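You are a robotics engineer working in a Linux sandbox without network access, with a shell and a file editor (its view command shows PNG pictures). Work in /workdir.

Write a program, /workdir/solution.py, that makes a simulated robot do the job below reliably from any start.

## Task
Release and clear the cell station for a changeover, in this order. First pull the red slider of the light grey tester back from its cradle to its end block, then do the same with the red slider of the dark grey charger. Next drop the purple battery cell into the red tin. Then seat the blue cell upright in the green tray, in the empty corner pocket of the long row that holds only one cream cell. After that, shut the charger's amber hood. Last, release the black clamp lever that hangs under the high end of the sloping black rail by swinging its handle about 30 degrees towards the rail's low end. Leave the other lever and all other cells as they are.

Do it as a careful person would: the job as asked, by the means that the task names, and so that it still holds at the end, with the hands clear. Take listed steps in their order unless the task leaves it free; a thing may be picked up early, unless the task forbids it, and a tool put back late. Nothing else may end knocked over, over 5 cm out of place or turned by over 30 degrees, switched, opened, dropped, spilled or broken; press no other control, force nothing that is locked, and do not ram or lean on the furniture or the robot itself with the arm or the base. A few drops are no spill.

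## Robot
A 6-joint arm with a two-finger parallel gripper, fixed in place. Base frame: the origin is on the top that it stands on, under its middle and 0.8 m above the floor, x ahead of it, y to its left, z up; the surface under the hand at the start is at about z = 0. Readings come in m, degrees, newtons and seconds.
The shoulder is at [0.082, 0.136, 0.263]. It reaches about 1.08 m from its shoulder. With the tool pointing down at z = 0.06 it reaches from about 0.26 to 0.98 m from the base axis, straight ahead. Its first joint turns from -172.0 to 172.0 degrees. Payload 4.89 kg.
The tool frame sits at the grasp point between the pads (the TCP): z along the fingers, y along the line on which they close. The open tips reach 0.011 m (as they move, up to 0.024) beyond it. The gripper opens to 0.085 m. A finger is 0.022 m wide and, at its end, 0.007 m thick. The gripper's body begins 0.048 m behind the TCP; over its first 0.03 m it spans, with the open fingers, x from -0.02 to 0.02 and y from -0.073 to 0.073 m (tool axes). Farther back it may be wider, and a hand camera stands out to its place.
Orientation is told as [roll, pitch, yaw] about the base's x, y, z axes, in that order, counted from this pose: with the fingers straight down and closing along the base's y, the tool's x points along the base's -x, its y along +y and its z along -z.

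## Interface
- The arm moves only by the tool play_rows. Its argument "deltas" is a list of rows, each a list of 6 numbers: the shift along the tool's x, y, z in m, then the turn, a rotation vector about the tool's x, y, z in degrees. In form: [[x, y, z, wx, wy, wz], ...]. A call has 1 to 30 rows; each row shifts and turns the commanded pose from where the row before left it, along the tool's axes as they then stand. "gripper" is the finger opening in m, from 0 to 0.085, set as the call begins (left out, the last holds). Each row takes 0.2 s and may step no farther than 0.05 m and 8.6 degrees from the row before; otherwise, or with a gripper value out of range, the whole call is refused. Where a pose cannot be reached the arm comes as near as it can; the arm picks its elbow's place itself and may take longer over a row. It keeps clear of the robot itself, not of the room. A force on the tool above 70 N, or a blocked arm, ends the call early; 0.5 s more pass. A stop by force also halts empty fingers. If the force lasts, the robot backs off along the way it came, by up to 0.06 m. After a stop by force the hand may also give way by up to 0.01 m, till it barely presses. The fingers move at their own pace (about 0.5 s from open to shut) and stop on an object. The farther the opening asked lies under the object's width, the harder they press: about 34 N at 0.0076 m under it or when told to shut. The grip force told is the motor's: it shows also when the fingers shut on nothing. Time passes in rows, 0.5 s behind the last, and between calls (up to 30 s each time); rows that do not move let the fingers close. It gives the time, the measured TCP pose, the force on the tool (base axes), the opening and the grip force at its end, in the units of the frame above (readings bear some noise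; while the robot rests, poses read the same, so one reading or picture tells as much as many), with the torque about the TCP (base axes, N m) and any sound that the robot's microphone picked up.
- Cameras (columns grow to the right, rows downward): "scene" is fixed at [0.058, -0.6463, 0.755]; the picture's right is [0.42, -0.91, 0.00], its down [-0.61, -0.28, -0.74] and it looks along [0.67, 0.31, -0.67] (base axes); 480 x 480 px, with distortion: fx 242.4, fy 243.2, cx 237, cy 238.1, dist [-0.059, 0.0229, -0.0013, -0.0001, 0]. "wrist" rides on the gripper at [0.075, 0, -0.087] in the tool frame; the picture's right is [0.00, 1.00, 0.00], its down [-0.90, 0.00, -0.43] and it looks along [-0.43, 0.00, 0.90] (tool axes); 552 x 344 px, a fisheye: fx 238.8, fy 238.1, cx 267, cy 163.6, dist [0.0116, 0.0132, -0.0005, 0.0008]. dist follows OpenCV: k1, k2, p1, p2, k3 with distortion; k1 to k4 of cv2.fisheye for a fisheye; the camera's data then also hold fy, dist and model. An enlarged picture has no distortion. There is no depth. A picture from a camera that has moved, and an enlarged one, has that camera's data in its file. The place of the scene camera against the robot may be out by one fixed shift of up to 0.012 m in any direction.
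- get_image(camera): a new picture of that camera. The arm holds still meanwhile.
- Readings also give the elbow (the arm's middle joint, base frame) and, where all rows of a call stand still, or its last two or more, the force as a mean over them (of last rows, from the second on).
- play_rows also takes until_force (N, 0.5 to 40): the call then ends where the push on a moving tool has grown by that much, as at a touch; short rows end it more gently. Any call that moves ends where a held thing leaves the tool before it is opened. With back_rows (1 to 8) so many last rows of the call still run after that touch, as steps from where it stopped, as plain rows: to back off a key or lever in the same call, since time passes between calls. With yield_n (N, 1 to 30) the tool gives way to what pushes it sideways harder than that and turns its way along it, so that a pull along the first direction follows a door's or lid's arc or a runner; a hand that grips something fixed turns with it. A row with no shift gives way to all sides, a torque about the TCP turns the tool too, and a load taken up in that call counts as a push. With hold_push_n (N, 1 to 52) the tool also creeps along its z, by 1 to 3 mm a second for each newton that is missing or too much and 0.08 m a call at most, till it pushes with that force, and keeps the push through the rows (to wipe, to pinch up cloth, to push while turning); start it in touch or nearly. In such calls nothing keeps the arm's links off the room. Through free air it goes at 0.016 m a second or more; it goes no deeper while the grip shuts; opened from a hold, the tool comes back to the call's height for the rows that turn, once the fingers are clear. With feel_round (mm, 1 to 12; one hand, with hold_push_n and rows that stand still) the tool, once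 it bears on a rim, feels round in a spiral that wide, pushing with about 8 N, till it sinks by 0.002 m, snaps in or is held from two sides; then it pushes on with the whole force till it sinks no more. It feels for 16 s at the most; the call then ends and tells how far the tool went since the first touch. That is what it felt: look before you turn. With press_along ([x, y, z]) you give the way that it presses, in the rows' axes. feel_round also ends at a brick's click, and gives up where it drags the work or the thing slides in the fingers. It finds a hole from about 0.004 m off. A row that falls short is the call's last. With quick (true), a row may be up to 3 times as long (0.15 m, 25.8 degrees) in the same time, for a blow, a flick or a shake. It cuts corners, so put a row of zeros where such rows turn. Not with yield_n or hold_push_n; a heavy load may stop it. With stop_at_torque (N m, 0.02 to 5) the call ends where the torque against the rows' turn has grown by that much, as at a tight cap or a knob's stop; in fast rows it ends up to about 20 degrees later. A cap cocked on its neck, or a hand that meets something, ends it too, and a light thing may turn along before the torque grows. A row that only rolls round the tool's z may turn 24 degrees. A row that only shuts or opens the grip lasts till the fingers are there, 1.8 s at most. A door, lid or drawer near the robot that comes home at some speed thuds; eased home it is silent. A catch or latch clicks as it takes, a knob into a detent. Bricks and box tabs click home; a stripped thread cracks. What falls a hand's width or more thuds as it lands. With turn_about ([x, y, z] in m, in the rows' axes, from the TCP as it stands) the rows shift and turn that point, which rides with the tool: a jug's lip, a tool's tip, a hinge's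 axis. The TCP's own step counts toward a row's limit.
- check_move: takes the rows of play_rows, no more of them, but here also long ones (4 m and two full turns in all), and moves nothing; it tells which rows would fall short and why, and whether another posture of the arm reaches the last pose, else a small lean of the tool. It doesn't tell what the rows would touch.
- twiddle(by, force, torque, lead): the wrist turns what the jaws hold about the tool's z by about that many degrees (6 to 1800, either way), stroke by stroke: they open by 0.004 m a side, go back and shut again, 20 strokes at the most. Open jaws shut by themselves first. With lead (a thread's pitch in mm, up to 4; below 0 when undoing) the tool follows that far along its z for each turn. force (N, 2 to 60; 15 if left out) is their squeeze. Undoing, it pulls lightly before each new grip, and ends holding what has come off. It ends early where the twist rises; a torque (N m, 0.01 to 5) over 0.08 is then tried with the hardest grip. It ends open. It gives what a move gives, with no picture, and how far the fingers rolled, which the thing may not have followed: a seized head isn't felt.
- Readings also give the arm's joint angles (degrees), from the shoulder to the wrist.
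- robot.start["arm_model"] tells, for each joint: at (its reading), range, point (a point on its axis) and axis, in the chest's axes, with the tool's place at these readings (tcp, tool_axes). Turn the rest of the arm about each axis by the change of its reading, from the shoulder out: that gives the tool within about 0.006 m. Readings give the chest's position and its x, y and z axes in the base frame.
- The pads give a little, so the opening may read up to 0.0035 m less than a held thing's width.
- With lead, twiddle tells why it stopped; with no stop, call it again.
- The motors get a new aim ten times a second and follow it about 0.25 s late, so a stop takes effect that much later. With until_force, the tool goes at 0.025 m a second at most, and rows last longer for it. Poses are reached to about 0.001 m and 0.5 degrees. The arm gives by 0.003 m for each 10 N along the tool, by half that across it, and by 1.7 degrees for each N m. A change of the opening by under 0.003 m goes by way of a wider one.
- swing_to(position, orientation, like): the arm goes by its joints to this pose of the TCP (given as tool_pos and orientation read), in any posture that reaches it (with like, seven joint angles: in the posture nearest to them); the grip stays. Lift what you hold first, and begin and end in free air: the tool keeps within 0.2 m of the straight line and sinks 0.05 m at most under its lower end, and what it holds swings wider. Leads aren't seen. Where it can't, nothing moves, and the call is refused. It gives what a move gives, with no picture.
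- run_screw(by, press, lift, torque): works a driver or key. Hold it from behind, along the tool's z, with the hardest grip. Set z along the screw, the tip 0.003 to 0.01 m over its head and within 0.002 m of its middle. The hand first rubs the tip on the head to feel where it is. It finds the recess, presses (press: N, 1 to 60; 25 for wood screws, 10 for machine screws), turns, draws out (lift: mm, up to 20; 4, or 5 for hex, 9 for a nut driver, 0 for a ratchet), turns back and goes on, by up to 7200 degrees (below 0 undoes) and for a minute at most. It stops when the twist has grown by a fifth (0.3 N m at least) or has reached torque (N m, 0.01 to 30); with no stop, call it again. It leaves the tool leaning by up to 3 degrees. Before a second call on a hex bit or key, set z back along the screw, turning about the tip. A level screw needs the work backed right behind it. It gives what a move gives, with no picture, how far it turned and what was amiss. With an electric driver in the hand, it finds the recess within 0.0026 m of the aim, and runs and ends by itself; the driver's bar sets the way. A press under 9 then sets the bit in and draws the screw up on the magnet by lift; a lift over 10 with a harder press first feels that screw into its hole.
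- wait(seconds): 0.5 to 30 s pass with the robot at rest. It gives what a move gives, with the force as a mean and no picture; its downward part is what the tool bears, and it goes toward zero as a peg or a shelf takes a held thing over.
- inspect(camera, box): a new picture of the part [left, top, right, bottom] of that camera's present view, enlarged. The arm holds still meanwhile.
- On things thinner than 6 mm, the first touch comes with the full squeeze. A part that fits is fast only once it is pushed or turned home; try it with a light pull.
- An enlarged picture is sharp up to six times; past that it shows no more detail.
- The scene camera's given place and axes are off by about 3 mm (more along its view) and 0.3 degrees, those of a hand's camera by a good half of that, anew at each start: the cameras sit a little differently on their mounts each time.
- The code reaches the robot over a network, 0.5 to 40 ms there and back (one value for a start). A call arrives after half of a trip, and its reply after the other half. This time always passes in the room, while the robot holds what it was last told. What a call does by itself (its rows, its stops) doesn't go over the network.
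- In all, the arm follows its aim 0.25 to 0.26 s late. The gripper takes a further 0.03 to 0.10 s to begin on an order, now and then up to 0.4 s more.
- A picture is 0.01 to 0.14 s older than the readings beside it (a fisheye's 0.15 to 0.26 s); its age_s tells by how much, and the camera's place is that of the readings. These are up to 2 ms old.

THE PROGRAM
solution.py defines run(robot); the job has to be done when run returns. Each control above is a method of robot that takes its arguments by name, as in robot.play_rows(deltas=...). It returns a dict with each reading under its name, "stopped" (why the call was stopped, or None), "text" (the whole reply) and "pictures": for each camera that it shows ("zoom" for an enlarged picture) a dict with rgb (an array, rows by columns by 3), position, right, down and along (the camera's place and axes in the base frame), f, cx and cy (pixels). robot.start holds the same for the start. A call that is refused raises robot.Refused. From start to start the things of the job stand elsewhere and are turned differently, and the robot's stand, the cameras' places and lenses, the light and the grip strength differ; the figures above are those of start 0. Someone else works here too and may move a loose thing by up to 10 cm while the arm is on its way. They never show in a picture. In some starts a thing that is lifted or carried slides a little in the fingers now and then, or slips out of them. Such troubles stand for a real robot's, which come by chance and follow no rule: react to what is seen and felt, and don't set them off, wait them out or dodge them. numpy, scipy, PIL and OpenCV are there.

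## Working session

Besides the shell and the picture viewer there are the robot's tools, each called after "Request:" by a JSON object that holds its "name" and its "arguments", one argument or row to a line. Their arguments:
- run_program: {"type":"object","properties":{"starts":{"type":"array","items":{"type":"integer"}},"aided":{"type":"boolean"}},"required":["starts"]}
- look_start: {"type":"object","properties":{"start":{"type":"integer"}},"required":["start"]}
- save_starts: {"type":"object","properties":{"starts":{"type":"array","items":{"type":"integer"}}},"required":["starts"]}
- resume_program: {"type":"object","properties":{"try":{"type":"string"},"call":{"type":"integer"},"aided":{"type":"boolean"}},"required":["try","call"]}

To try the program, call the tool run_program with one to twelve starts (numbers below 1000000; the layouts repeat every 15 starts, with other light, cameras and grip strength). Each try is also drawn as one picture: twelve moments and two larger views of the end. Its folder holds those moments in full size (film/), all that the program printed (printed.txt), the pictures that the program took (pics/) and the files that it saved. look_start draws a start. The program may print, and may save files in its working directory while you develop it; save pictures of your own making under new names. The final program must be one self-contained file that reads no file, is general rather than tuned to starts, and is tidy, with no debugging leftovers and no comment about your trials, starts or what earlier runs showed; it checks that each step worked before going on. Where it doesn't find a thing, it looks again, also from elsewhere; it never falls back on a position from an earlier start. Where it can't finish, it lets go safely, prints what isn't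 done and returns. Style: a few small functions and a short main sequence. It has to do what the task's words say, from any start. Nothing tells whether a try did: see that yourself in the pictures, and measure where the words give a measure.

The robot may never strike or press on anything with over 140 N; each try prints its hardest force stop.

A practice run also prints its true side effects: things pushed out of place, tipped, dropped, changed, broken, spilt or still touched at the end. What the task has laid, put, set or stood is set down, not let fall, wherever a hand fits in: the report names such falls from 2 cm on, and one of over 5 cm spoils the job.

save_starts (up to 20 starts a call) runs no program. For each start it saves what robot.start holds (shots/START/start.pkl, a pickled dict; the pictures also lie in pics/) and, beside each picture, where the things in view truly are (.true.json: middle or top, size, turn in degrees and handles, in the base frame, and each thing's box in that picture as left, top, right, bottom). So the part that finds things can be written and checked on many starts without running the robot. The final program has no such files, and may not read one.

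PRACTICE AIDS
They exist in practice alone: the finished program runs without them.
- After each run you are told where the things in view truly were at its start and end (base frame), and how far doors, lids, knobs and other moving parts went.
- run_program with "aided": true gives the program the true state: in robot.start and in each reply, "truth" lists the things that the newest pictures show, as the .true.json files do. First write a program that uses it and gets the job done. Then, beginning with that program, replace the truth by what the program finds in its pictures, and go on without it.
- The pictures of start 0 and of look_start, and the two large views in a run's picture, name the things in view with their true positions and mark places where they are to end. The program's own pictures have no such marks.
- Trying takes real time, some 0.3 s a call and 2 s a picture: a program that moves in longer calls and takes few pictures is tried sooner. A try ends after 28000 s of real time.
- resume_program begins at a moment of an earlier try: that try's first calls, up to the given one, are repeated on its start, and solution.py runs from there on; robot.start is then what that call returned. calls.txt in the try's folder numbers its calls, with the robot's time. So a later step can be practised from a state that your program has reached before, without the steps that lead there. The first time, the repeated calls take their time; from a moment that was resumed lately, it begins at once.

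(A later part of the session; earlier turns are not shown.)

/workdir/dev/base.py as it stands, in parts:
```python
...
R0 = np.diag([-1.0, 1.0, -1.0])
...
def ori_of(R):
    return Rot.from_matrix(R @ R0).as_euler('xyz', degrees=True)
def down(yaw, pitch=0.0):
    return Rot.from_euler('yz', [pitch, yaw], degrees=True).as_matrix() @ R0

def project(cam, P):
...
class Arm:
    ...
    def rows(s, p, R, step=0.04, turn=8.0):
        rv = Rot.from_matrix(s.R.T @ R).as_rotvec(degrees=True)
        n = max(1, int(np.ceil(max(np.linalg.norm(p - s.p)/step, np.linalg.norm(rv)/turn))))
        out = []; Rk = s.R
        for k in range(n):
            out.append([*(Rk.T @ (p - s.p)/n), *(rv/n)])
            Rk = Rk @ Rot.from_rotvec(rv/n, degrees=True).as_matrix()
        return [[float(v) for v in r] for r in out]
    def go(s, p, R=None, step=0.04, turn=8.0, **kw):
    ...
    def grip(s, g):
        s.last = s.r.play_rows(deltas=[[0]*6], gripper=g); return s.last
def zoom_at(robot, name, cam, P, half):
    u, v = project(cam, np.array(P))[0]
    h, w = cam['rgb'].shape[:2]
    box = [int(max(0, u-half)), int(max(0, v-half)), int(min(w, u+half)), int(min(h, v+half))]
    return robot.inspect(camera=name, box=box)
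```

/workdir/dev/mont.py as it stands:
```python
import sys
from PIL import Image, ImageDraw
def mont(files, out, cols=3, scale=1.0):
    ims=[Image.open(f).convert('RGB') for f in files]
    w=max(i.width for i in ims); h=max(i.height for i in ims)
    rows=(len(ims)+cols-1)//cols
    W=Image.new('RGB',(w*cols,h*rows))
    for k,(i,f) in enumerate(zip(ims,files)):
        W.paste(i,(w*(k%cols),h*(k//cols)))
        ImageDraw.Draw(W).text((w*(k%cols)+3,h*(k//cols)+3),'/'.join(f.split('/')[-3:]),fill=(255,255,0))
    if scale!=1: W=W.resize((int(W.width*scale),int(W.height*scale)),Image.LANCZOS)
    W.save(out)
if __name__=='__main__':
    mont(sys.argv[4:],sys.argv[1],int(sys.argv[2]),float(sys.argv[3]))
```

View /tmp/a.png

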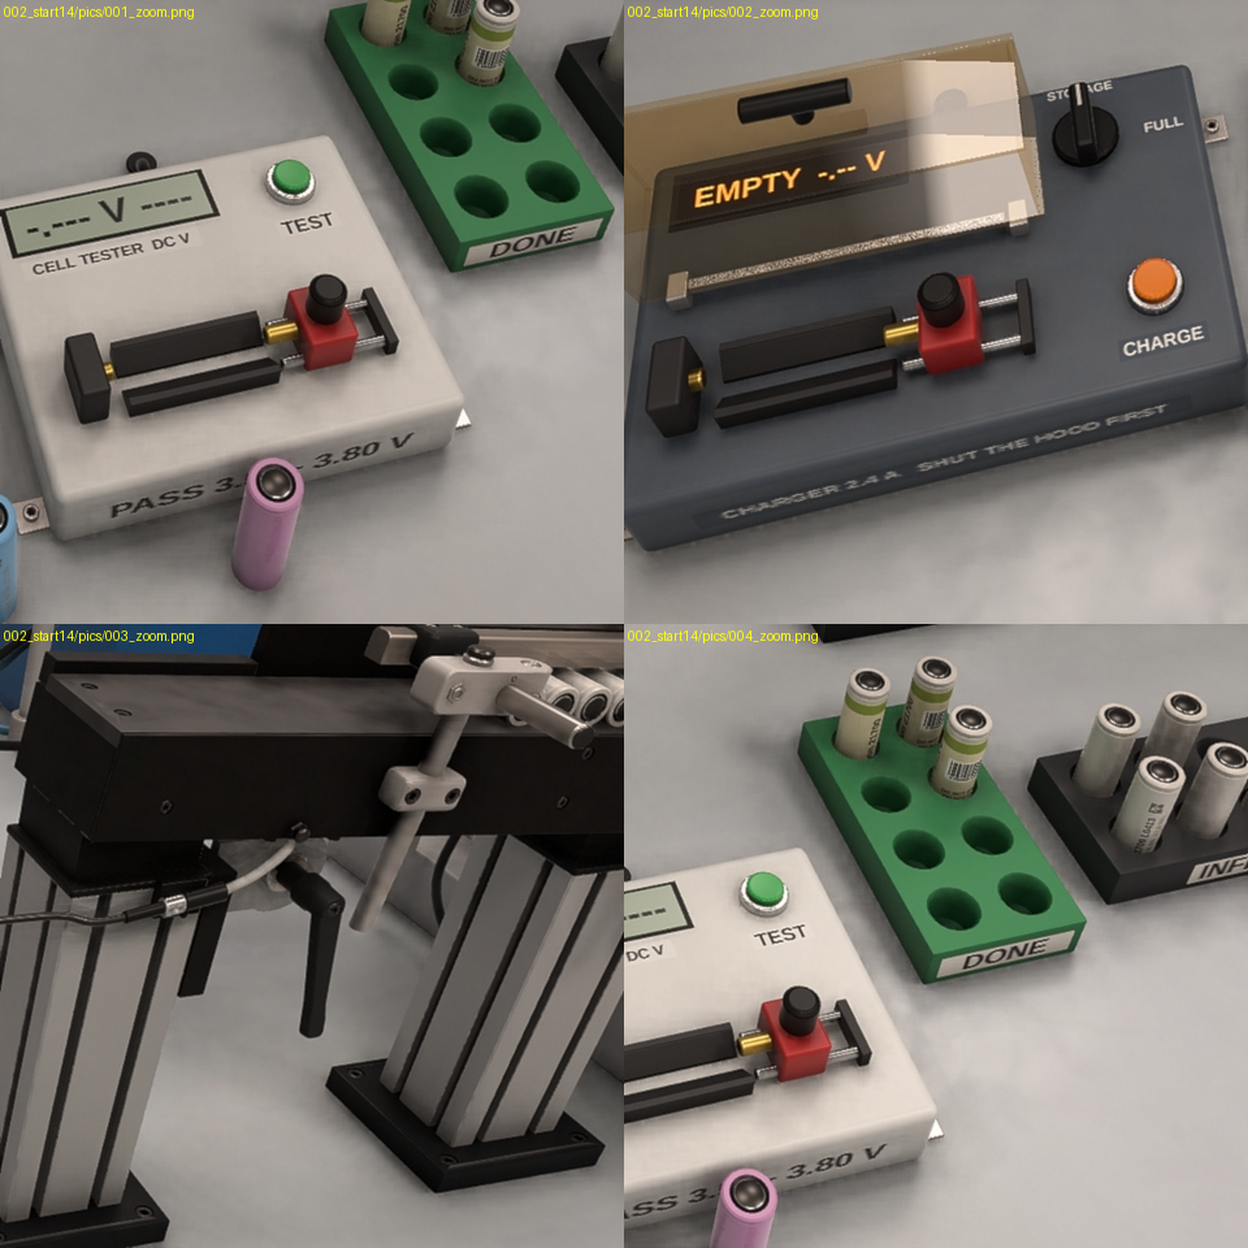

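View /tmp/b.png

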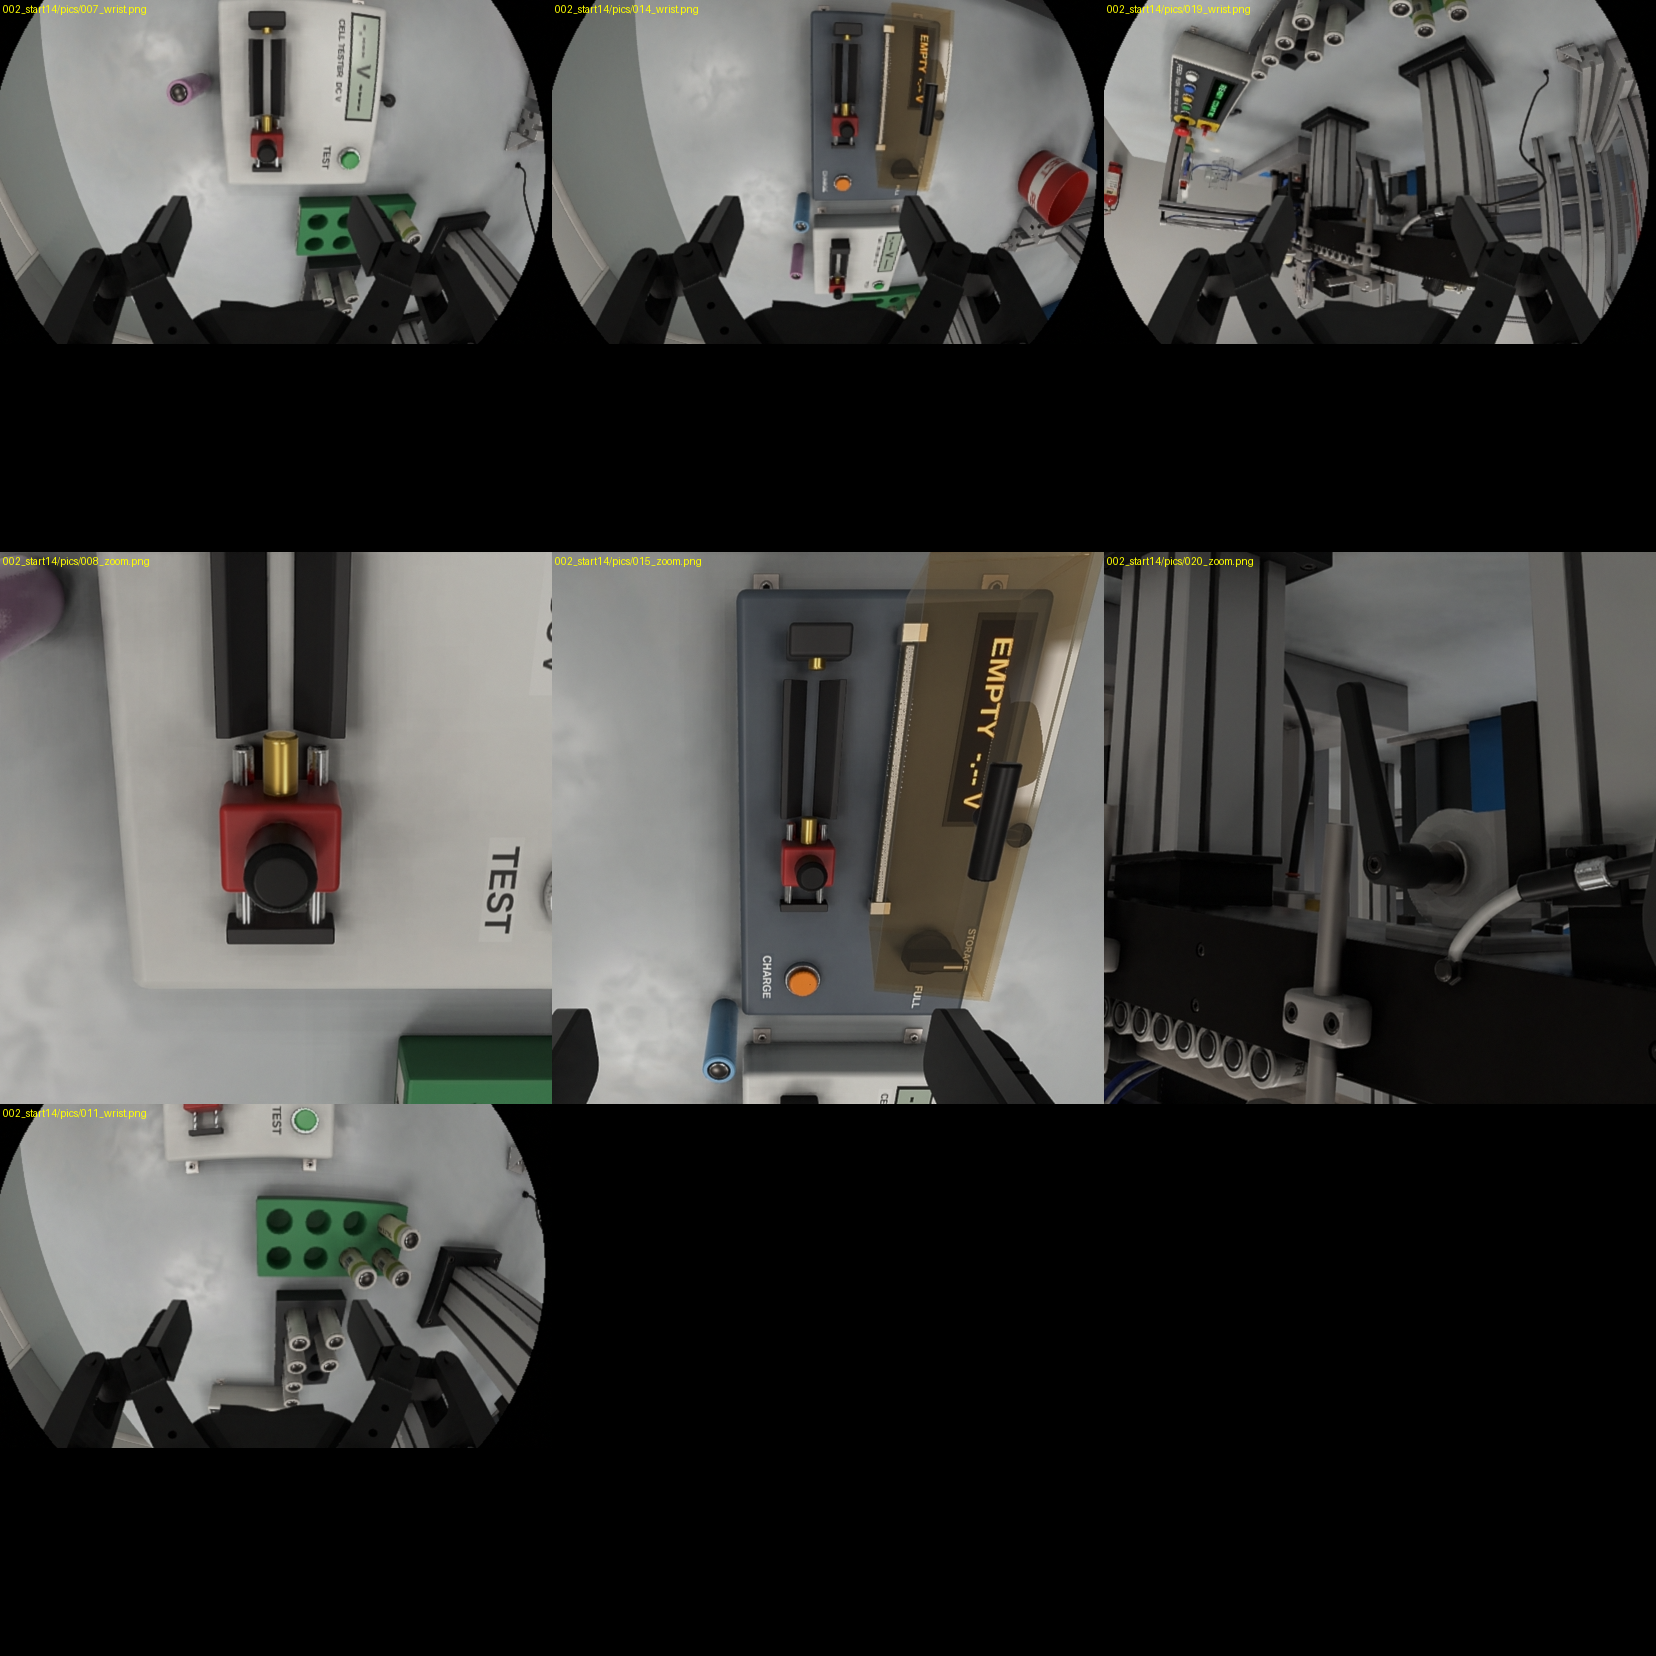

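```bash
cd /workdir; cat >> dev/base.py <<'EOF'

def unit(v):
    v = np.asarray(v, float); return v/np.linalg.norm(v)
CAM_P = np.array([0.075, 0, -0.087])
_al = unit([-0.43, 0, 0.9026]); _ri = np.array([0, 1.0, 0]); CAM_R = np.stack([_ri, np.cross(_al, _ri), _al], 1)
def look_pose(c, t, up):
    al = unit(np.array(t) - c); ri = unit(np.cross(al, up)); dn = np.cross(al, ri)
    R = np.stack([ri, dn, al], 1) @ CAM_R.T
    return np.array(c) - R @ CAM_P, R
def station(truth):
    T = {t['name']: t for t in truth}
    a = np.array(T['red tester probe']['centre']); b = np.array(T['red charger probe']['centre'])
    yaw = np.radians(round(np.degrees(np.arctan2(*(a-b)[1::-1]))/45)*45)
    Rz = Rot.from_euler('z', yaw).as_matrix()
    return a*[1,1,0], Rz, np.degrees(yaw)
EOF
cat > dev/e2.py <<'EOF'
def run(robot):
    o,Rz,yaw = station(robot.start['truth'])
    S = lambda p: o + Rz@np.array(p,float)
    a = Arm(robot)
    def shot(c,t,up,half=110):
        p,R = look_pose(S(c),S(t),Rz@np.array(up,float))
        print(robot.check_move(deltas=a.rows(p,R,0.2,30))['text'])
        r=a.go(p,R); print(c, r['tool_pos'], np.round(p,4), r['joint angles'], r['stopped'])
        cam=robot.get_image(camera='wrist')['pictures']['wrist']
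        zoom_at(robot,'wrist',cam,S(t),half)
    a.go(S([0.0,0.0,0.35]))
    for i in range(8):
        print(a.go(a.p+[0.0005,0,0])['tool_pos'], np.round(a.p,4))
    for i in range(3):
        print(a.go(a.p)['tool_pos'], np.round(a.p,4))
    a.go(S([0.0,0.0,0.35]),down(-90))
    shot([0.0,0.1,0.45],[0.0,0.45,0.1],[0,0,-1],150)
    a.go(S([0.0,0.0,0.35]),down(0))
    shot([0.10,0.05,0.22],[0.306,0.274,0.2],[0,0,-1])
    shot([0.20,0.0,0.20],[0.306,0.274,0.2],[0,0,-1])
    shot([0.30,0.0,0.20],[0.306,0.274,0.2],[0,0,-1])
    shot([0.30,-0.05,0.24],[0.40,0.274,0.2],[0,0,-1],150)
    shot([0.10,0.05,0.22],[0.306,0.274,0.2],[0,0,-1])
    shot([0.0,0.15,0.25],[0.25,0.3,0.2],[0,0,-1],150)
    shot([-0.1,0.1,0.30],[0.0,0.5,0.3],[0,0,-1],170)
    shot([-0.25,0.2,0.30],[0.0,0.5,0.3],[0,0,-1],170)
EOF
cat dev/base.py dev/e2.py > solution.py; sed -i 's/    a.go(S(\[0.0,0.0,0.35\]),down(-90))/    a.go(S([0.0,0.0,0.35]),down(60))/' solution.py
```

```text
(no output)
```

Request:
{"name": "run_program", "arguments": {
  "starts": [14],
  "aided": true
}}

```text
start 14: the program ran to its end; ended at 31 s after 50 calls; force stops 0; side effects: none; picture: runs/003_start14/film.png
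truly, at the start (base frame, m): red tester probe middle [0.607, -0.328, 0.056], slid to 0.013 (shut 0.0, open 0.013); red charger probe middle [0.316, -0.332, 0.056], slid to 0.013 (shut 0.0, open 0.013); purple returned cell middle [0.559, -0.397, 0.035], turned 117.0 degrees; red reject tin middle [0.416, 0.08, 0.048], turned -68.0 degrees; blue returned cell middle [0.45, -0.384, 0.035], turned 0.0 degrees; green finished tray pocket one top [0.721, -0.266, 0.003], turned 0.0 degrees; amber charger hood middle [0.277, -0.268, 0.093], turned to 80.0 degrees (shut 0.0, open 80.0); left black clamp lever middle [0.914, -0.05, 0.209], turned to -0.0 degrees (shut 0.0, open 32.0); labelled cell middle [0.721, -0.152, 0.038], turned 63.0 degrees; labelled cell middle [0.759, -0.152, 0.038], turned -46.0 degrees; green test button middle [0.628, -0.247, 0.045], slid to -0.0 (shut 0.0, open 0.003); labelled cell middle [0.759, -0.19, 0.038], turned -71.0 degrees; green finished tray middle [0.74, -0.209, 0.013], turned 0.0 degrees; black charge dial middle [0.378, -0.253, 0.049], turned to 0.0 degrees (shut 0.0, open 90.0); new cell middle [0.833, -0.207, 0.038], turned -141.0 degrees
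truly, at the end (base frame, m): red tester probe middle [0.607, -0.328, 0.056], slid to 0.013 (shut 0.0, open 0.013); red charger probe middle [0.316, -0.332, 0.056], slid to 0.013 (shut 0.0, open 0.013); purple returned cell middle [0.559, -0.397, 0.035], turned 117.0 degrees; red reject tin middle [0.416, 0.08, 0.048], turned -68.0 degrees; blue returned cell middle [0.45, -0.384, 0.035], turned 0.0 degrees; green finished tray pocket one top [0.721, -0.266, 0.003], turned 0.0 degrees; amber charger hood middle [0.277, -0.268, 0.093], turned to 80.0 degrees (shut 0.0, open 80.0); left black clamp lever middle [0.914, -0.05, 0.209], turned to -0.0 degrees (shut 0.0, open 32.0); black charge dial middle [0.378, -0.253, 0.049], turned to 0.0 degrees (shut 0.0, open 90.0); green test button middle [0.628, -0.247, 0.045], slid to -0.0 (shut 0.0, open 0.003); labelled cell middle [0.721, -0.152, 0.038], turned 63.0 degrees
truly, parts that move: red tester probe slides from 0 (shut) to 13 (open) mm: 13 at the start, 13 to 13 on the way, 13 at the end; red charger probe slides from 0 (shut) to 13 (open) mm: 13 at the start, 13 to 13 on the way, 13 at the end; amber charger hood turns from 0 (shut) to 80 (open) degrees: 80 at the start, 80 to 80 on the way, 80 at the end; left black clamp lever turns from 0 (shut) to 32 (open) degrees: -0 at the start, -0 to -0 on the way, -0 at the end; green test button slides from 0 (shut) to 3 (open) mm: -0 at the start, -0 to -0 on the way, -0 at the end; black charge dial turns from 0 (shut) to 90 (open) degrees: 0 at the start, 0 to 0 on the way, 0 at the end; orange charge button slides from 0 (shut) to 3 (open) mm: -0 at the start, -0 to -0 on the way, -0 at the end; tester contact pin slides from 0 (shut) to 4 (open) mm: -0 at the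 start, -0 to -0 on the way, -0 at the end
[0.6068, -0.3255, 0.3485] [ 0.6075 -0.328   0.35  ]
[0.6074, -0.327, 0.3493] [ 0.608 -0.328  0.35 ]
[0.6084, -0.3271, 0.3492] [ 0.6085 -0.328   0.35  ]
[0.6081, -0.3283, 0.3495] [ 0.609 -0.328  0.35 ]
[0.6082, -0.3282, 0.3495] [ 0.6095 -0.328   0.35  ]
[0.6081, -0.3282, 0.3495] [ 0.61  -0.328  0.35 ]
[0.6097, -0.3285, 0.3494] [ 0.6105 -0.328   0.35  ]
[0.6108, -0.3278, 0.3503] [ 0.611 -0.328  0.35 ]
[0.6108, -0.3279, 0.3504] [ 0.611 -0.328  0.35 ]
[0.6108, -0.3279, 0.3503] [ 0.611 -0.328  0.35 ]
[0.6108, -0.3278, 0.3503] [ 0.611 -0.328  0.35 ]
every row is in reach
[0.0, 0.1, 0.45] [0.6044, -0.1286, 0.3916] [ 0.607  -0.1282  0.3931] [-34.3, 10.6, 0.0, 85.5, 85.2, 74.1, -125.7] None
every row is in reach
[0.1, 0.05, 0.22] [0.7837, -0.196, 0.2447] [ 0.7832 -0.1952  0.243 ] [-42.5, 36.9, 0.0, 90.8, 128.0, 29.4, -90.0] None
every row is in reach
[0.2, 0.0, 0.2] [0.8481, -0.223, 0.2318] [ 0.847  -0.2247  0.2303] [-40.3, 57.0, 0.0, 47.9, 70.4, 31.8, -129.0] None
would fall short: row 1 (row 1: joint 3 at its end (1 is at the shoulder); short by 0.032 m and 11.0 degrees; no clear posture reaches the last pose from here; it does with the tool turned by [0.0, -13.0, -27.0] degrees about the base axes)
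[0.3, 0.0, 0.2] [0.8766, -0.2181, 0.2312] [ 0.9094 -0.2172  0.2303] [-37.9, 77.0, 0.0, 6.3, 40.2, 36.3, -139.6] None
every row is in reach
[0.3, -0.05, 0.24] [0.8995, -0.2742, 0.262] [ 0.9405 -0.2695  0.2571] [-40.3, 63.7, 0.0, 30.1, 73.3, 34.6, -114.6] None
every row is in reach
[0.1, 0.05, 0.22] [0.7578, -0.1773, 0.2426] [ 0.7832 -0.1952  0.243 ] [-42.6, 33.3, 0.0, 103.3, 153.0, 30.9, -71.1] None
every row is in reach
[0.0, 0.15, 0.25] [0.6962, -0.09, 0.261] [ 0.705  -0.1192  0.2611] [-35.9, 21.4, 0.0, 123.4, 182.5, 46.6, -41.7] None
every row is in reach
[-0.1, 0.1, 0.3] [0.5227, -0.061, 0.3302] [ 0.5339 -0.1205  0.3303] [-51.9, 2.5, 0.0, 115.3, 73.1, 37.3, -141.3] None
every row is in reach
[-0.25, 0.2, 0.3] [0.4322, 0.0315, 0.3235] [ 0.4279 -0.0429  0.3303] [-63.3, -39.9, 0.0, 147.3, 80.7, 28.5, -120.0] None
```

```bash
cd /workdir; P=runs/003_start14/pics; ls $P | grep png | tr '\n' ' '; python3 dev/mont.py /tmp/a.png 3 1 $P/*_zoom.png
```

```text
000_scene.png 000_wrist.png 018_wrist.png 019_zoom.png 024_wrist.png 025_zoom.png 028_wrist.png 029_zoom.png 032_wrist.png 033_zoom.png 036_wrist.png 037_zoom.png 041_wrist.png 042_zoom.png 045_wrist.png 046_zoom.png 049_wrist.png 050_zoom.png 054_wrist.png 055_zoom.png 
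```

View /tmp/a.png

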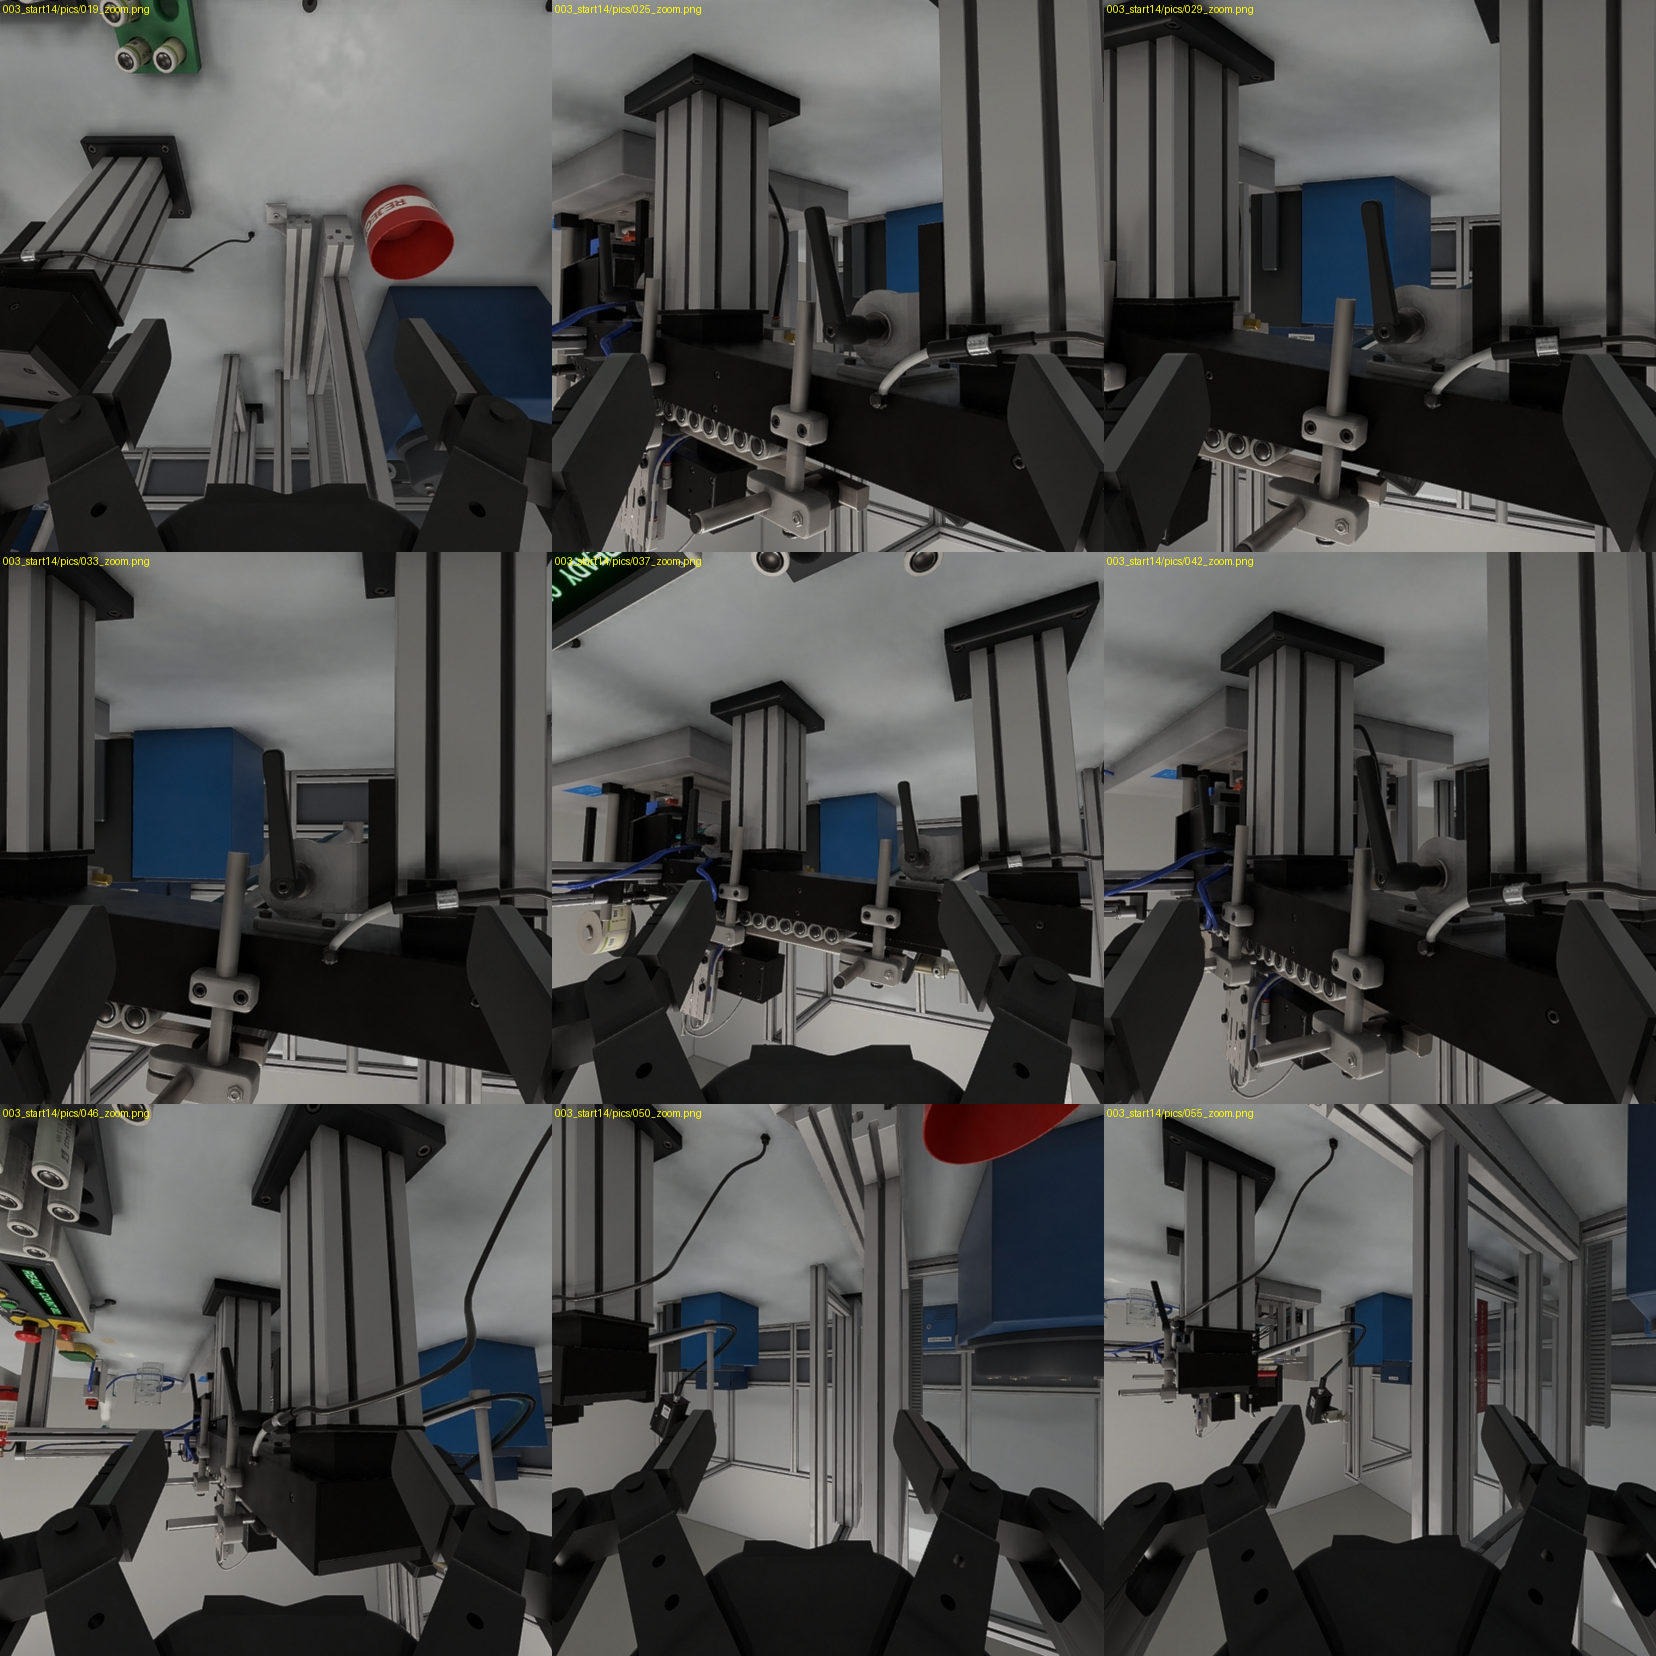

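```bash
cd /workdir; cat > dev/tri.py <<'EOF'
import json, numpy as np, sys
sys.path.insert(0,'/workdir/dev')
from base import *
def load(path):
    c=json.load(open(path+'.json'))
    for k in ('position','right','down','along'): c[k]=np.array(c[k])
    c['rgb']=cv2.imread(path+'.png')[...,::-1].copy()
    return c
def ray(c,u,v):
    return unit(c['along']+c['right']*(u-c['cx'])/c['f']+c['down']*(v-c['cy'])/c.get('fy',c['f']))
def tri(obs):
    A=np.zeros((3,3));b=np.zeros(3)
    for c,u,v in obs:
        d=ray(c,u,v);M=np.eye(3)-np.outer(d,d);A+=M;b+=M@c['position']
    P=np.linalg.solve(A,b)
    return P,[round(float(np.linalg.norm(project(c,P)[0]-[u,v])),1) for c,u,v in obs]
def onz(c,u,v,z):
    d=ray(c,u,v); return c['position']+d*(z-c['position'][2])/d[2]
EOF
cat > /tmp/t.py <<'EOF'
from tri import *
P='/workdir/runs/003_start14/pics/%03d_zoom'
C={k:load(P%k) for k in (19,25,29,33,37,42,46,50,55)}
o=np.array([0.607,-0.328,0])
pts={
'tip':[(25,265,208),(29,267,203),(33,272,199),(37,352,231),(42,262,205),(46,225,244)],
'hub':[(25,279,332),(29,285,332),(33,283,334),(37,359,306),(42,278,328)],
'rodend':[(25,253,301),(29,243,299),(33,238,301),(37,334,288),(42,258,297),(46,233,289)],
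'rodclamp':[(25,245,425),(29,228,430),(33,220,442),(37,327,364),(42,248,418)],
'hrodend':[(25,145,524),(37,287,433),(42,150,507),(46,167,420),(55,15,288)],
'gland':[(25,326,400),(29,328,400),(33,331,405),(42,321,395)],
'cableclip':[(25,427,346),(29,444,346),(33,447,347),(37,463,309),(42,410,342),(46,281,316),(19,28,257)],
'railtopfront':[(46,317,471),(55,73,288)],
'cablefoot':[(19,251,235),(50,213,35),(55,229,38)],
'otherlevertip':[(25,53,226),(37,141,226),(42,73,235)],
}
for n,l in pts.items():
    X,e=tri([(C[k],u,v) for k,u,v in l]); print(n,np.round(X-o,4),e)
for n,(k,u,v,z) in {'p1base a':(19,81,137,.012),'p1base b':(19,175,137,.012),'p1base c':(19,191,216,.012),'postfoot':(19,324,240,.04),'postfoot2':(19,353,240,.04),'postfoot3':(19,287,225,.04),'bracket':(19,266,204,0),'post base l':(19,322,277,.04),'post base r':(19,349,277,.04),'bluebox':(19,390,287,0)}.items():
    print(n,np.round(onz(C[k],u,v,z)-o,3))
EOF
cd dev; PYTHONPATH=. python3 /tmp/t.py
```

```text
Traceback (most recent call last):
  File "/tmp/t.py", line 1, in <module>
    from tri import *
  File "/workdir/dev/tri.py", line 3, in <module>
    from base import *
  File "/workdir/dev/base.py", line 1, in <module>
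    import numpy as np, cv2
ModuleNotFoundError: No module named 'cv2'
```

```bash
cd /workdir/dev; echo $PYTHONPATH; cp /tmp/t.py t.py; python3 t.py
```

```text
tip [0.3091 0.2658 0.1575] [2.9, 1.2, 1.1, 1.7, 1.7, 1.0]
hub [0.3049 0.2759 0.2309] [2.4, 5.2, 1.9, 3.2, 0.7]
rodend [0.331  0.2796 0.2103] [4.9, 3.7, 3.9, 2.8, 2.0, 8.8]
rodclamp [0.3413 0.2808 0.2914] [3.3, 1.7, 3.4, 2.8, 1.9]
hrodend [0.3599 0.2204 0.3393] [4.7, 3.1, 0.3, 0.9, 2.2]
gland [0.2789 0.2859 0.2695] [1.2, 0.8, 1.3, 2.0]
cableclip [0.2181 0.2898 0.2362] [2.7, 3.2, 3.6, 2.4, 3.3, 1.9, 2.7]
railtopfront [0.164  0.2923 0.3266] [2.2, 1.1]
cablefoot [ 0.0482  0.4507 -0.0008] [1.2, 0.8, 1.6]
otherlevertip [0.56   0.2367 0.1404] [18.6, 11.9, 11.1]
p1base a [0.265 0.276 0.012]
p1base b [0.138 0.277 0.012]
p1base c [0.142 0.404 0.012]
postfoot [-0.074  0.432  0.04 ]
postfoot2 [-0.121  0.432  0.04 ]
postfoot3 [-0.014  0.402  0.04 ]
bracket [0.02  0.389 0.   ]
post base l [-0.078  0.517  0.04 ]
post base r [-0.127  0.517  0.04 ]
bluebox [-0.227  0.587  0.   ]
```

```bash
cd /workdir/dev; cat > kin.py <<'EOF'
import pickle, numpy as np
from base import *
from scipy.optimize import least_squares
M=pickle.load(open('/workdir/shots/0/start.pkl','rb'))['arm_model']
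IDX=[0,1,3,4,5,6]
AT=np.array(M['at'])[IDX]; PT=np.array(M['point'])[IDX]+[0,0,0.263]; AX=np.array(M['axis'])[IDX]; RG=np.array(M['range'])[IDX]
def fk(q):
    R=np.eye(3); t=np.zeros(3); pts=[]
    for i in range(6):
        pts.append(R@PT[i]+t)
        Ri=Rot.from_rotvec(unit(AX[i])*(q[i]-AT[i]),degrees=True).as_matrix()
        t=R@(PT[i]-Ri@PT[i])+t; R=R@Ri
    return R@(np.array(M['tcp'])+[0,0,0.263])+t, R@R0, np.array(pts)
def ik(p,R,q0=None):
    if q0 is None:
        az=np.degrees(np.arctan2(p[1],p[0]-0.06))-12
        q0=[az,30,80,110,80,np.clip(az-ori_of(R)[2],-170,170)]
    def f(q):
        a,b,_=fk(q); return np.r_[(a-p)*10,Rot.from_matrix(b.T@R).as_rotvec()]
    r=least_squares(f,np.clip(q0,RG[:,0]+1e-3,RG[:,1]-1e-3),bounds=(RG[:,0],RG[:,1]),x_scale=50)
    return r.x,np.linalg.norm(r.fun)
if __name__=='__main__':
    print(fk([-43.7,32.6,91.0,125.5,40.1,-87.7])[0], ori_of(fk([-43.7,32.6,91.0,125.5,40.1,-87.7])[1]))
    for o in ([0.707,-0.328,0],[0.707,-0.378,0],[0.607,-0.328,0]):
      for phi in (30,40,50,60):
        for pit in (45,60,70,80):
            q,e=ik(np.array(o)+[0.345,0.26,0.18],down(phi,-pit))
            q2,e2=ik(np.array(o)+[0.24,0.2,0.18],down(phi,-pit))
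            print(o,phi,pit,np.round(q),round(e,3),np.round(q2),round(e2,3))
EOF
python3 kin.py
cat > e3.py <<'EOF'
def show(r,tag=''):
    print(tag, {k:r.get(k) for k in ('clock','tool_pos','wrist_force','torque','finger_gap','finger_force','joint angles','stopped')}, [l for l in r['text'].split('\n') if 'sound' in l or 'hear' in l], [(t['name'][:12],t['now']) for t in r.get('truth',[]) if 'now' in t and t['name'][0] in 'ral'])
def run(robot):
    o,Rz,yaw = station(robot.start['truth'])
    S = lambda p: o + Rz@np.array(p,float)
    a = Arm(robot)
    def snap(t,half=60):
        r=robot.get_image(camera='wrist'); cam=r['pictures']['wrist']
        print([(t['name'][:12],t['now']) for t in r.get('truth',[]) if 'now' in t])
        zoom_at(robot,'wrist',cam,S(t),half)
    scam=robot.start['pictures']['scene']
    a.go(S([0.0,0.0,0.3]),down(yaw+80))
    for x,y in ((0,0),(-0.291,-0.004)):
        R=down(yaw+90,-15)
        a.go(S([x,y,0.22]),R,gripper=0.035)
        a.go(S([x,y,0.13]),R); snap([x,y,0.07])
        show(a.go(S([x+0.001,y-0.004,0.091]),R,step=0.01,until_force=5),'down')
        show(a.grip(0.009),'grip')
        zoom_at(robot,'scene',scam,S([x,y,0.08]),45)
        for k in range(9):
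            show(a.go(a.p+Rz@[0.002,0,0]),'pull%d'%k)
        snap([x,y,0.07])
        show(a.grip(0.035),'open')
        a.go(S([x,y,0.13]),R); snap([x,y,0.07])
        a.go(S([x,y,0.22]),R)
    a.go(S([-0.33,-0.05,0.22]),down(yaw+90,-30)); snap([-0.33,0.05,0.12],90)
    a.go(S([-0.33,0.05,0.22]),down(yaw,0)); snap([-0.33,0.05,0.12],90)
    a.go(S([-0.40,0.03,0.20]),down(yaw,-30)); snap([-0.33,0.05,0.12],90)
EOF
cat base.py e3.py > ../solution.py
```

```text
[ 0.75811531 -0.22557126  0.25158906] [ -0.22518071 -49.93574713  44.99811357]
[0.707, -0.328, 0] 30 45 [-19.  68.  42. 142.  58. -39.] 0.0 [-26.  53.  70. 152.  54. -47.] 0.0
[0.707, -0.328, 0] 30 60 [-21.  70.  47. 164.  47. -32.] 0.0 [-29.  58.  73. 173.  42. -39.] 0.0
[0.707, -0.328, 0] 30 70 [-22.  76.  44. 179.  42. -24.] 0.0 [-30.  63.  71. 188.  36. -31.] 0.0
[0.707, -0.328, 0] 30 80 [-23.  84.  35. 192.  38. -13.] 0.0 [-31.  70.  65. 205.  31. -17.] 0.0
[0.707, -0.328, 0] 40 45 [-20.  70.  35. 131.  52. -51.] 0.0 [-27.  55.  65. 141.  49. -59.] 0.0
[0.707, -0.328, 0] 40 60 [-23.  73.  40. 151.  40. -44.] 0.0 [-30.  58.  69. 158.  36. -54.] 0.0
[0.707, -0.328, 0] 40 70 [-24.  78.  37. 165.  33. -35.] 0.0 [-31.  63.  67. 172.  27. -45.] 0.0
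[0.707, -0.328, 0] 40 80 [-24.  89.  22. 179.  27. -20.] 0.0 [-32.  72.  60. 192.  21. -28.] 0.0
[0.707, -0.328, 0] 50 45 [-21.  75.  23. 116.  48. -64.] 0.0 [-28.  57.  58. 127.  46. -73.] 0.0
[0.707, -0.328, 0] 50 60 [-24.  76.  31. 133.  34. -60.] 0.0 [-31.  59.  63. 138.  31. -72.] 0.0
[0.707, -0.328, 0] 50 70 [-25.  80.  29. 145.  25. -51.] 0.0 [-32.  63.  63. 147.  22. -67.] 0.0
[0.707, -0.328, 0] 50 80 [-25.  97.   3. 155.  18. -34.] 0.0 [-33.  70.  59. 165.  12. -53.] 0.0
[0.707, -0.328, 0] 60 45 [-22.  84.   2.  97.  45. -76.] 0.038 [-28.  60.  50. 111.  45. -87.] 0.0
[0.707, -0.328, 0] 60 60 [-24.  84.  11. 104.  31. -78.] 0.0 [-31.  62.  53. 113.  30. -92.] 0.0
[0.707, -0.328, 0] 60 70 [-25.  85.  15. 112.  21. -76.] 0.0 [-32.  64.  54. 112.  20. -96.] 0.0
[0.707, -0.328, 0] 60 80 [-26.  93.   5. 120.  11. -67.] 0.0 [ -33.   66.   53.  104.   10. -105.] 0.0
[0.707, -0.378, 0] 30 45 [-22.  69.  38. 138.  56. -43.] 0.0 [-29.  55.  66. 148.  52. -50.] 0.0
[0.707, -0.378, 0] 30 60 [-25.  72.  43. 160.  45. -35.] 0.0 [-32.  59.  70. 168.  40. -43.] 0.0
[0.707, -0.378, 0] 30 70 [-26.  77.  40. 174.  39. -27.] 0.0 [-33.  64.  68. 183.  33. -34.] 0.0
[0.707, -0.378, 0] 30 80 [-26.  86.  29. 187.  35. -15.] 0.0 [-34.  72.  61. 201.  28. -20.] 0.0
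[0.707, -0.378, 0] 40 45 [-23.  73.  29. 126.  51. -55.] 0.0 [-30.  56.  61. 136.  48. -63.] 0.0
[0.707, -0.378, 0] 40 60 [-26.  74.  36. 146.  38. -48.] 0.0 [-33.  60.  65. 151.  34. -59.] 0.0
[0.707, -0.378, 0] 40 70 [-27.  80.  33. 160.  30. -39.] 0.0 [-34.  64.  64. 165.  25. -51.] 0.0
[0.707, -0.378, 0] 40 80 [-28.  93.  13. 171.  24. -23.] 0.0 [-35.  73.  56. 185.  18. -33.] 0.0
[0.707, -0.378, 0] 50 45 [-24.  80.  12. 107.  47. -68.] 0.0 [-31.  59.  53. 121.  46. -77.] 0.0
[0.707, -0.378, 0] 50 60 [-27.  78.  24. 125.  33. -64.] 0.0 [-34.  61.  58. 130.  31. -77.] 0.0
[0.707, -0.378, 0] 50 70 [-28.  82.  23. 136.  23. -57.] 0.0 [-35.  64.  59. 136.  21. -75.] 0.0
[0.707, -0.378, 0] 50 80 [-28.  97.   2. 144.  16. -43.] 0.024 [-36.  69.  57. 149.  11. -66.] 0.0
[0.707, -0.378, 0] 60 45 [-25.  85.   2.  98.  45. -78.] 0.088 [-31.  63.  43. 105.  45. -91.] 0.0
[0.707, -0.378, 0] 60 60 [-27.  88.   2. 100.  30. -80.] 0.044 [-34.  64.  46. 104.  30. -97.] 0.0
[0.707, -0.378, 0] 60 70 [-28.  90.   2. 102.  20. -80.] 0.031 [ -35.   66.   46.   99.   21. -104.] 0.0
[0.707, -0.378, 0] 60 80 [-29.  93.   2. 110.  11. -75.] 0.049 [ -36.   69.   43.   83.   11. -119.] 0.0
[0.607, -0.328, 0] 30 45 [-22.  53.  71. 156.  56. -42.] 0.0 [-30.  42.  91. 160.  52. -51.] 0.0
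[0.607, -0.328, 0] 30 60 [-24.  57.  75. 177.  45. -35.] 0.0 [-33.  48.  94. 180.  40. -44.] 0.0
[0.607, -0.328, 0] 30 70 [-25.  63.  73. 193.  39. -26.] 0.0 [-34.  54.  93. 196.  32. -36.] 0.0
[0.607, -0.328, 0] 30 80 [-26.  70.  67. 209.  35. -15.] 0.0 [-35.  62.  87. 216.  27. -21.] 0.0
[0.607, -0.328, 0] 40 45 [-23.  54.  67. 146.  51. -54.] 0.0 [-31.  43.  87. 148.  48. -64.] 0.0
[0.607, -0.328, 0] 40 60 [-26.  58.  71. 164.  38. -48.] 0.0 [-34.  48.  91. 163.  34. -60.] 0.0
[0.607, -0.328, 0] 40 70 [-27.  63.  69. 180.  30. -39.] 0.0 [-36.  53.  90. 177.  24. -53.] 0.0
[0.607, -0.328, 0] 40 80 [-28.  71.  62. 198.  24. -23.] 0.0 [-37.  61.  85. 199.  17. -36.] 0.0
[0.607, -0.328, 0] 50 45 [-24.  56.  62. 133.  47. -68.] 0.0 [-32.  44.  82. 134.  46. -78.] 0.0
[0.607, -0.328, 0] 50 60 [-27.  59.  66. 146.  33. -64.] 0.0 [-35.  47.  85. 142.  30. -79.] 0.0
[0.607, -0.328, 0] 50 70 [-28.  63.  65. 158.  23. -58.] 0.0 [-36.  51.  86. 147.  20. -79.] 0.0
[0.607, -0.328, 0] 50 80 [-29.  71.  59. 178.  15. -41.] 0.0 [-37.  56.  85. 158.  10. -74.] 0.0
[0.607, -0.328, 0] 60 45 [-24.  58.  54. 118.  45. -82.] 0.0 [-32.  46.  75. 119.  45. -92.] 0.0
[0.607, -0.328, 0] 60 60 [-27.  60.  58. 123.  30. -84.] 0.0 [-35.  49.  77. 118.  30. -99.] 0.0
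[0.607, -0.328, 0] 60 70 [-28.  63.  59. 126.  20. -85.] 0.0 [ -36.   51.   77.  112.   21. -107.] 0.0
[0.607, -0.328, 0] 60 80 [-29.  66.  59. 131.  10. -84.] 0.0 [ -37.   53.   74.   93.   12. -125.] 0.0
```

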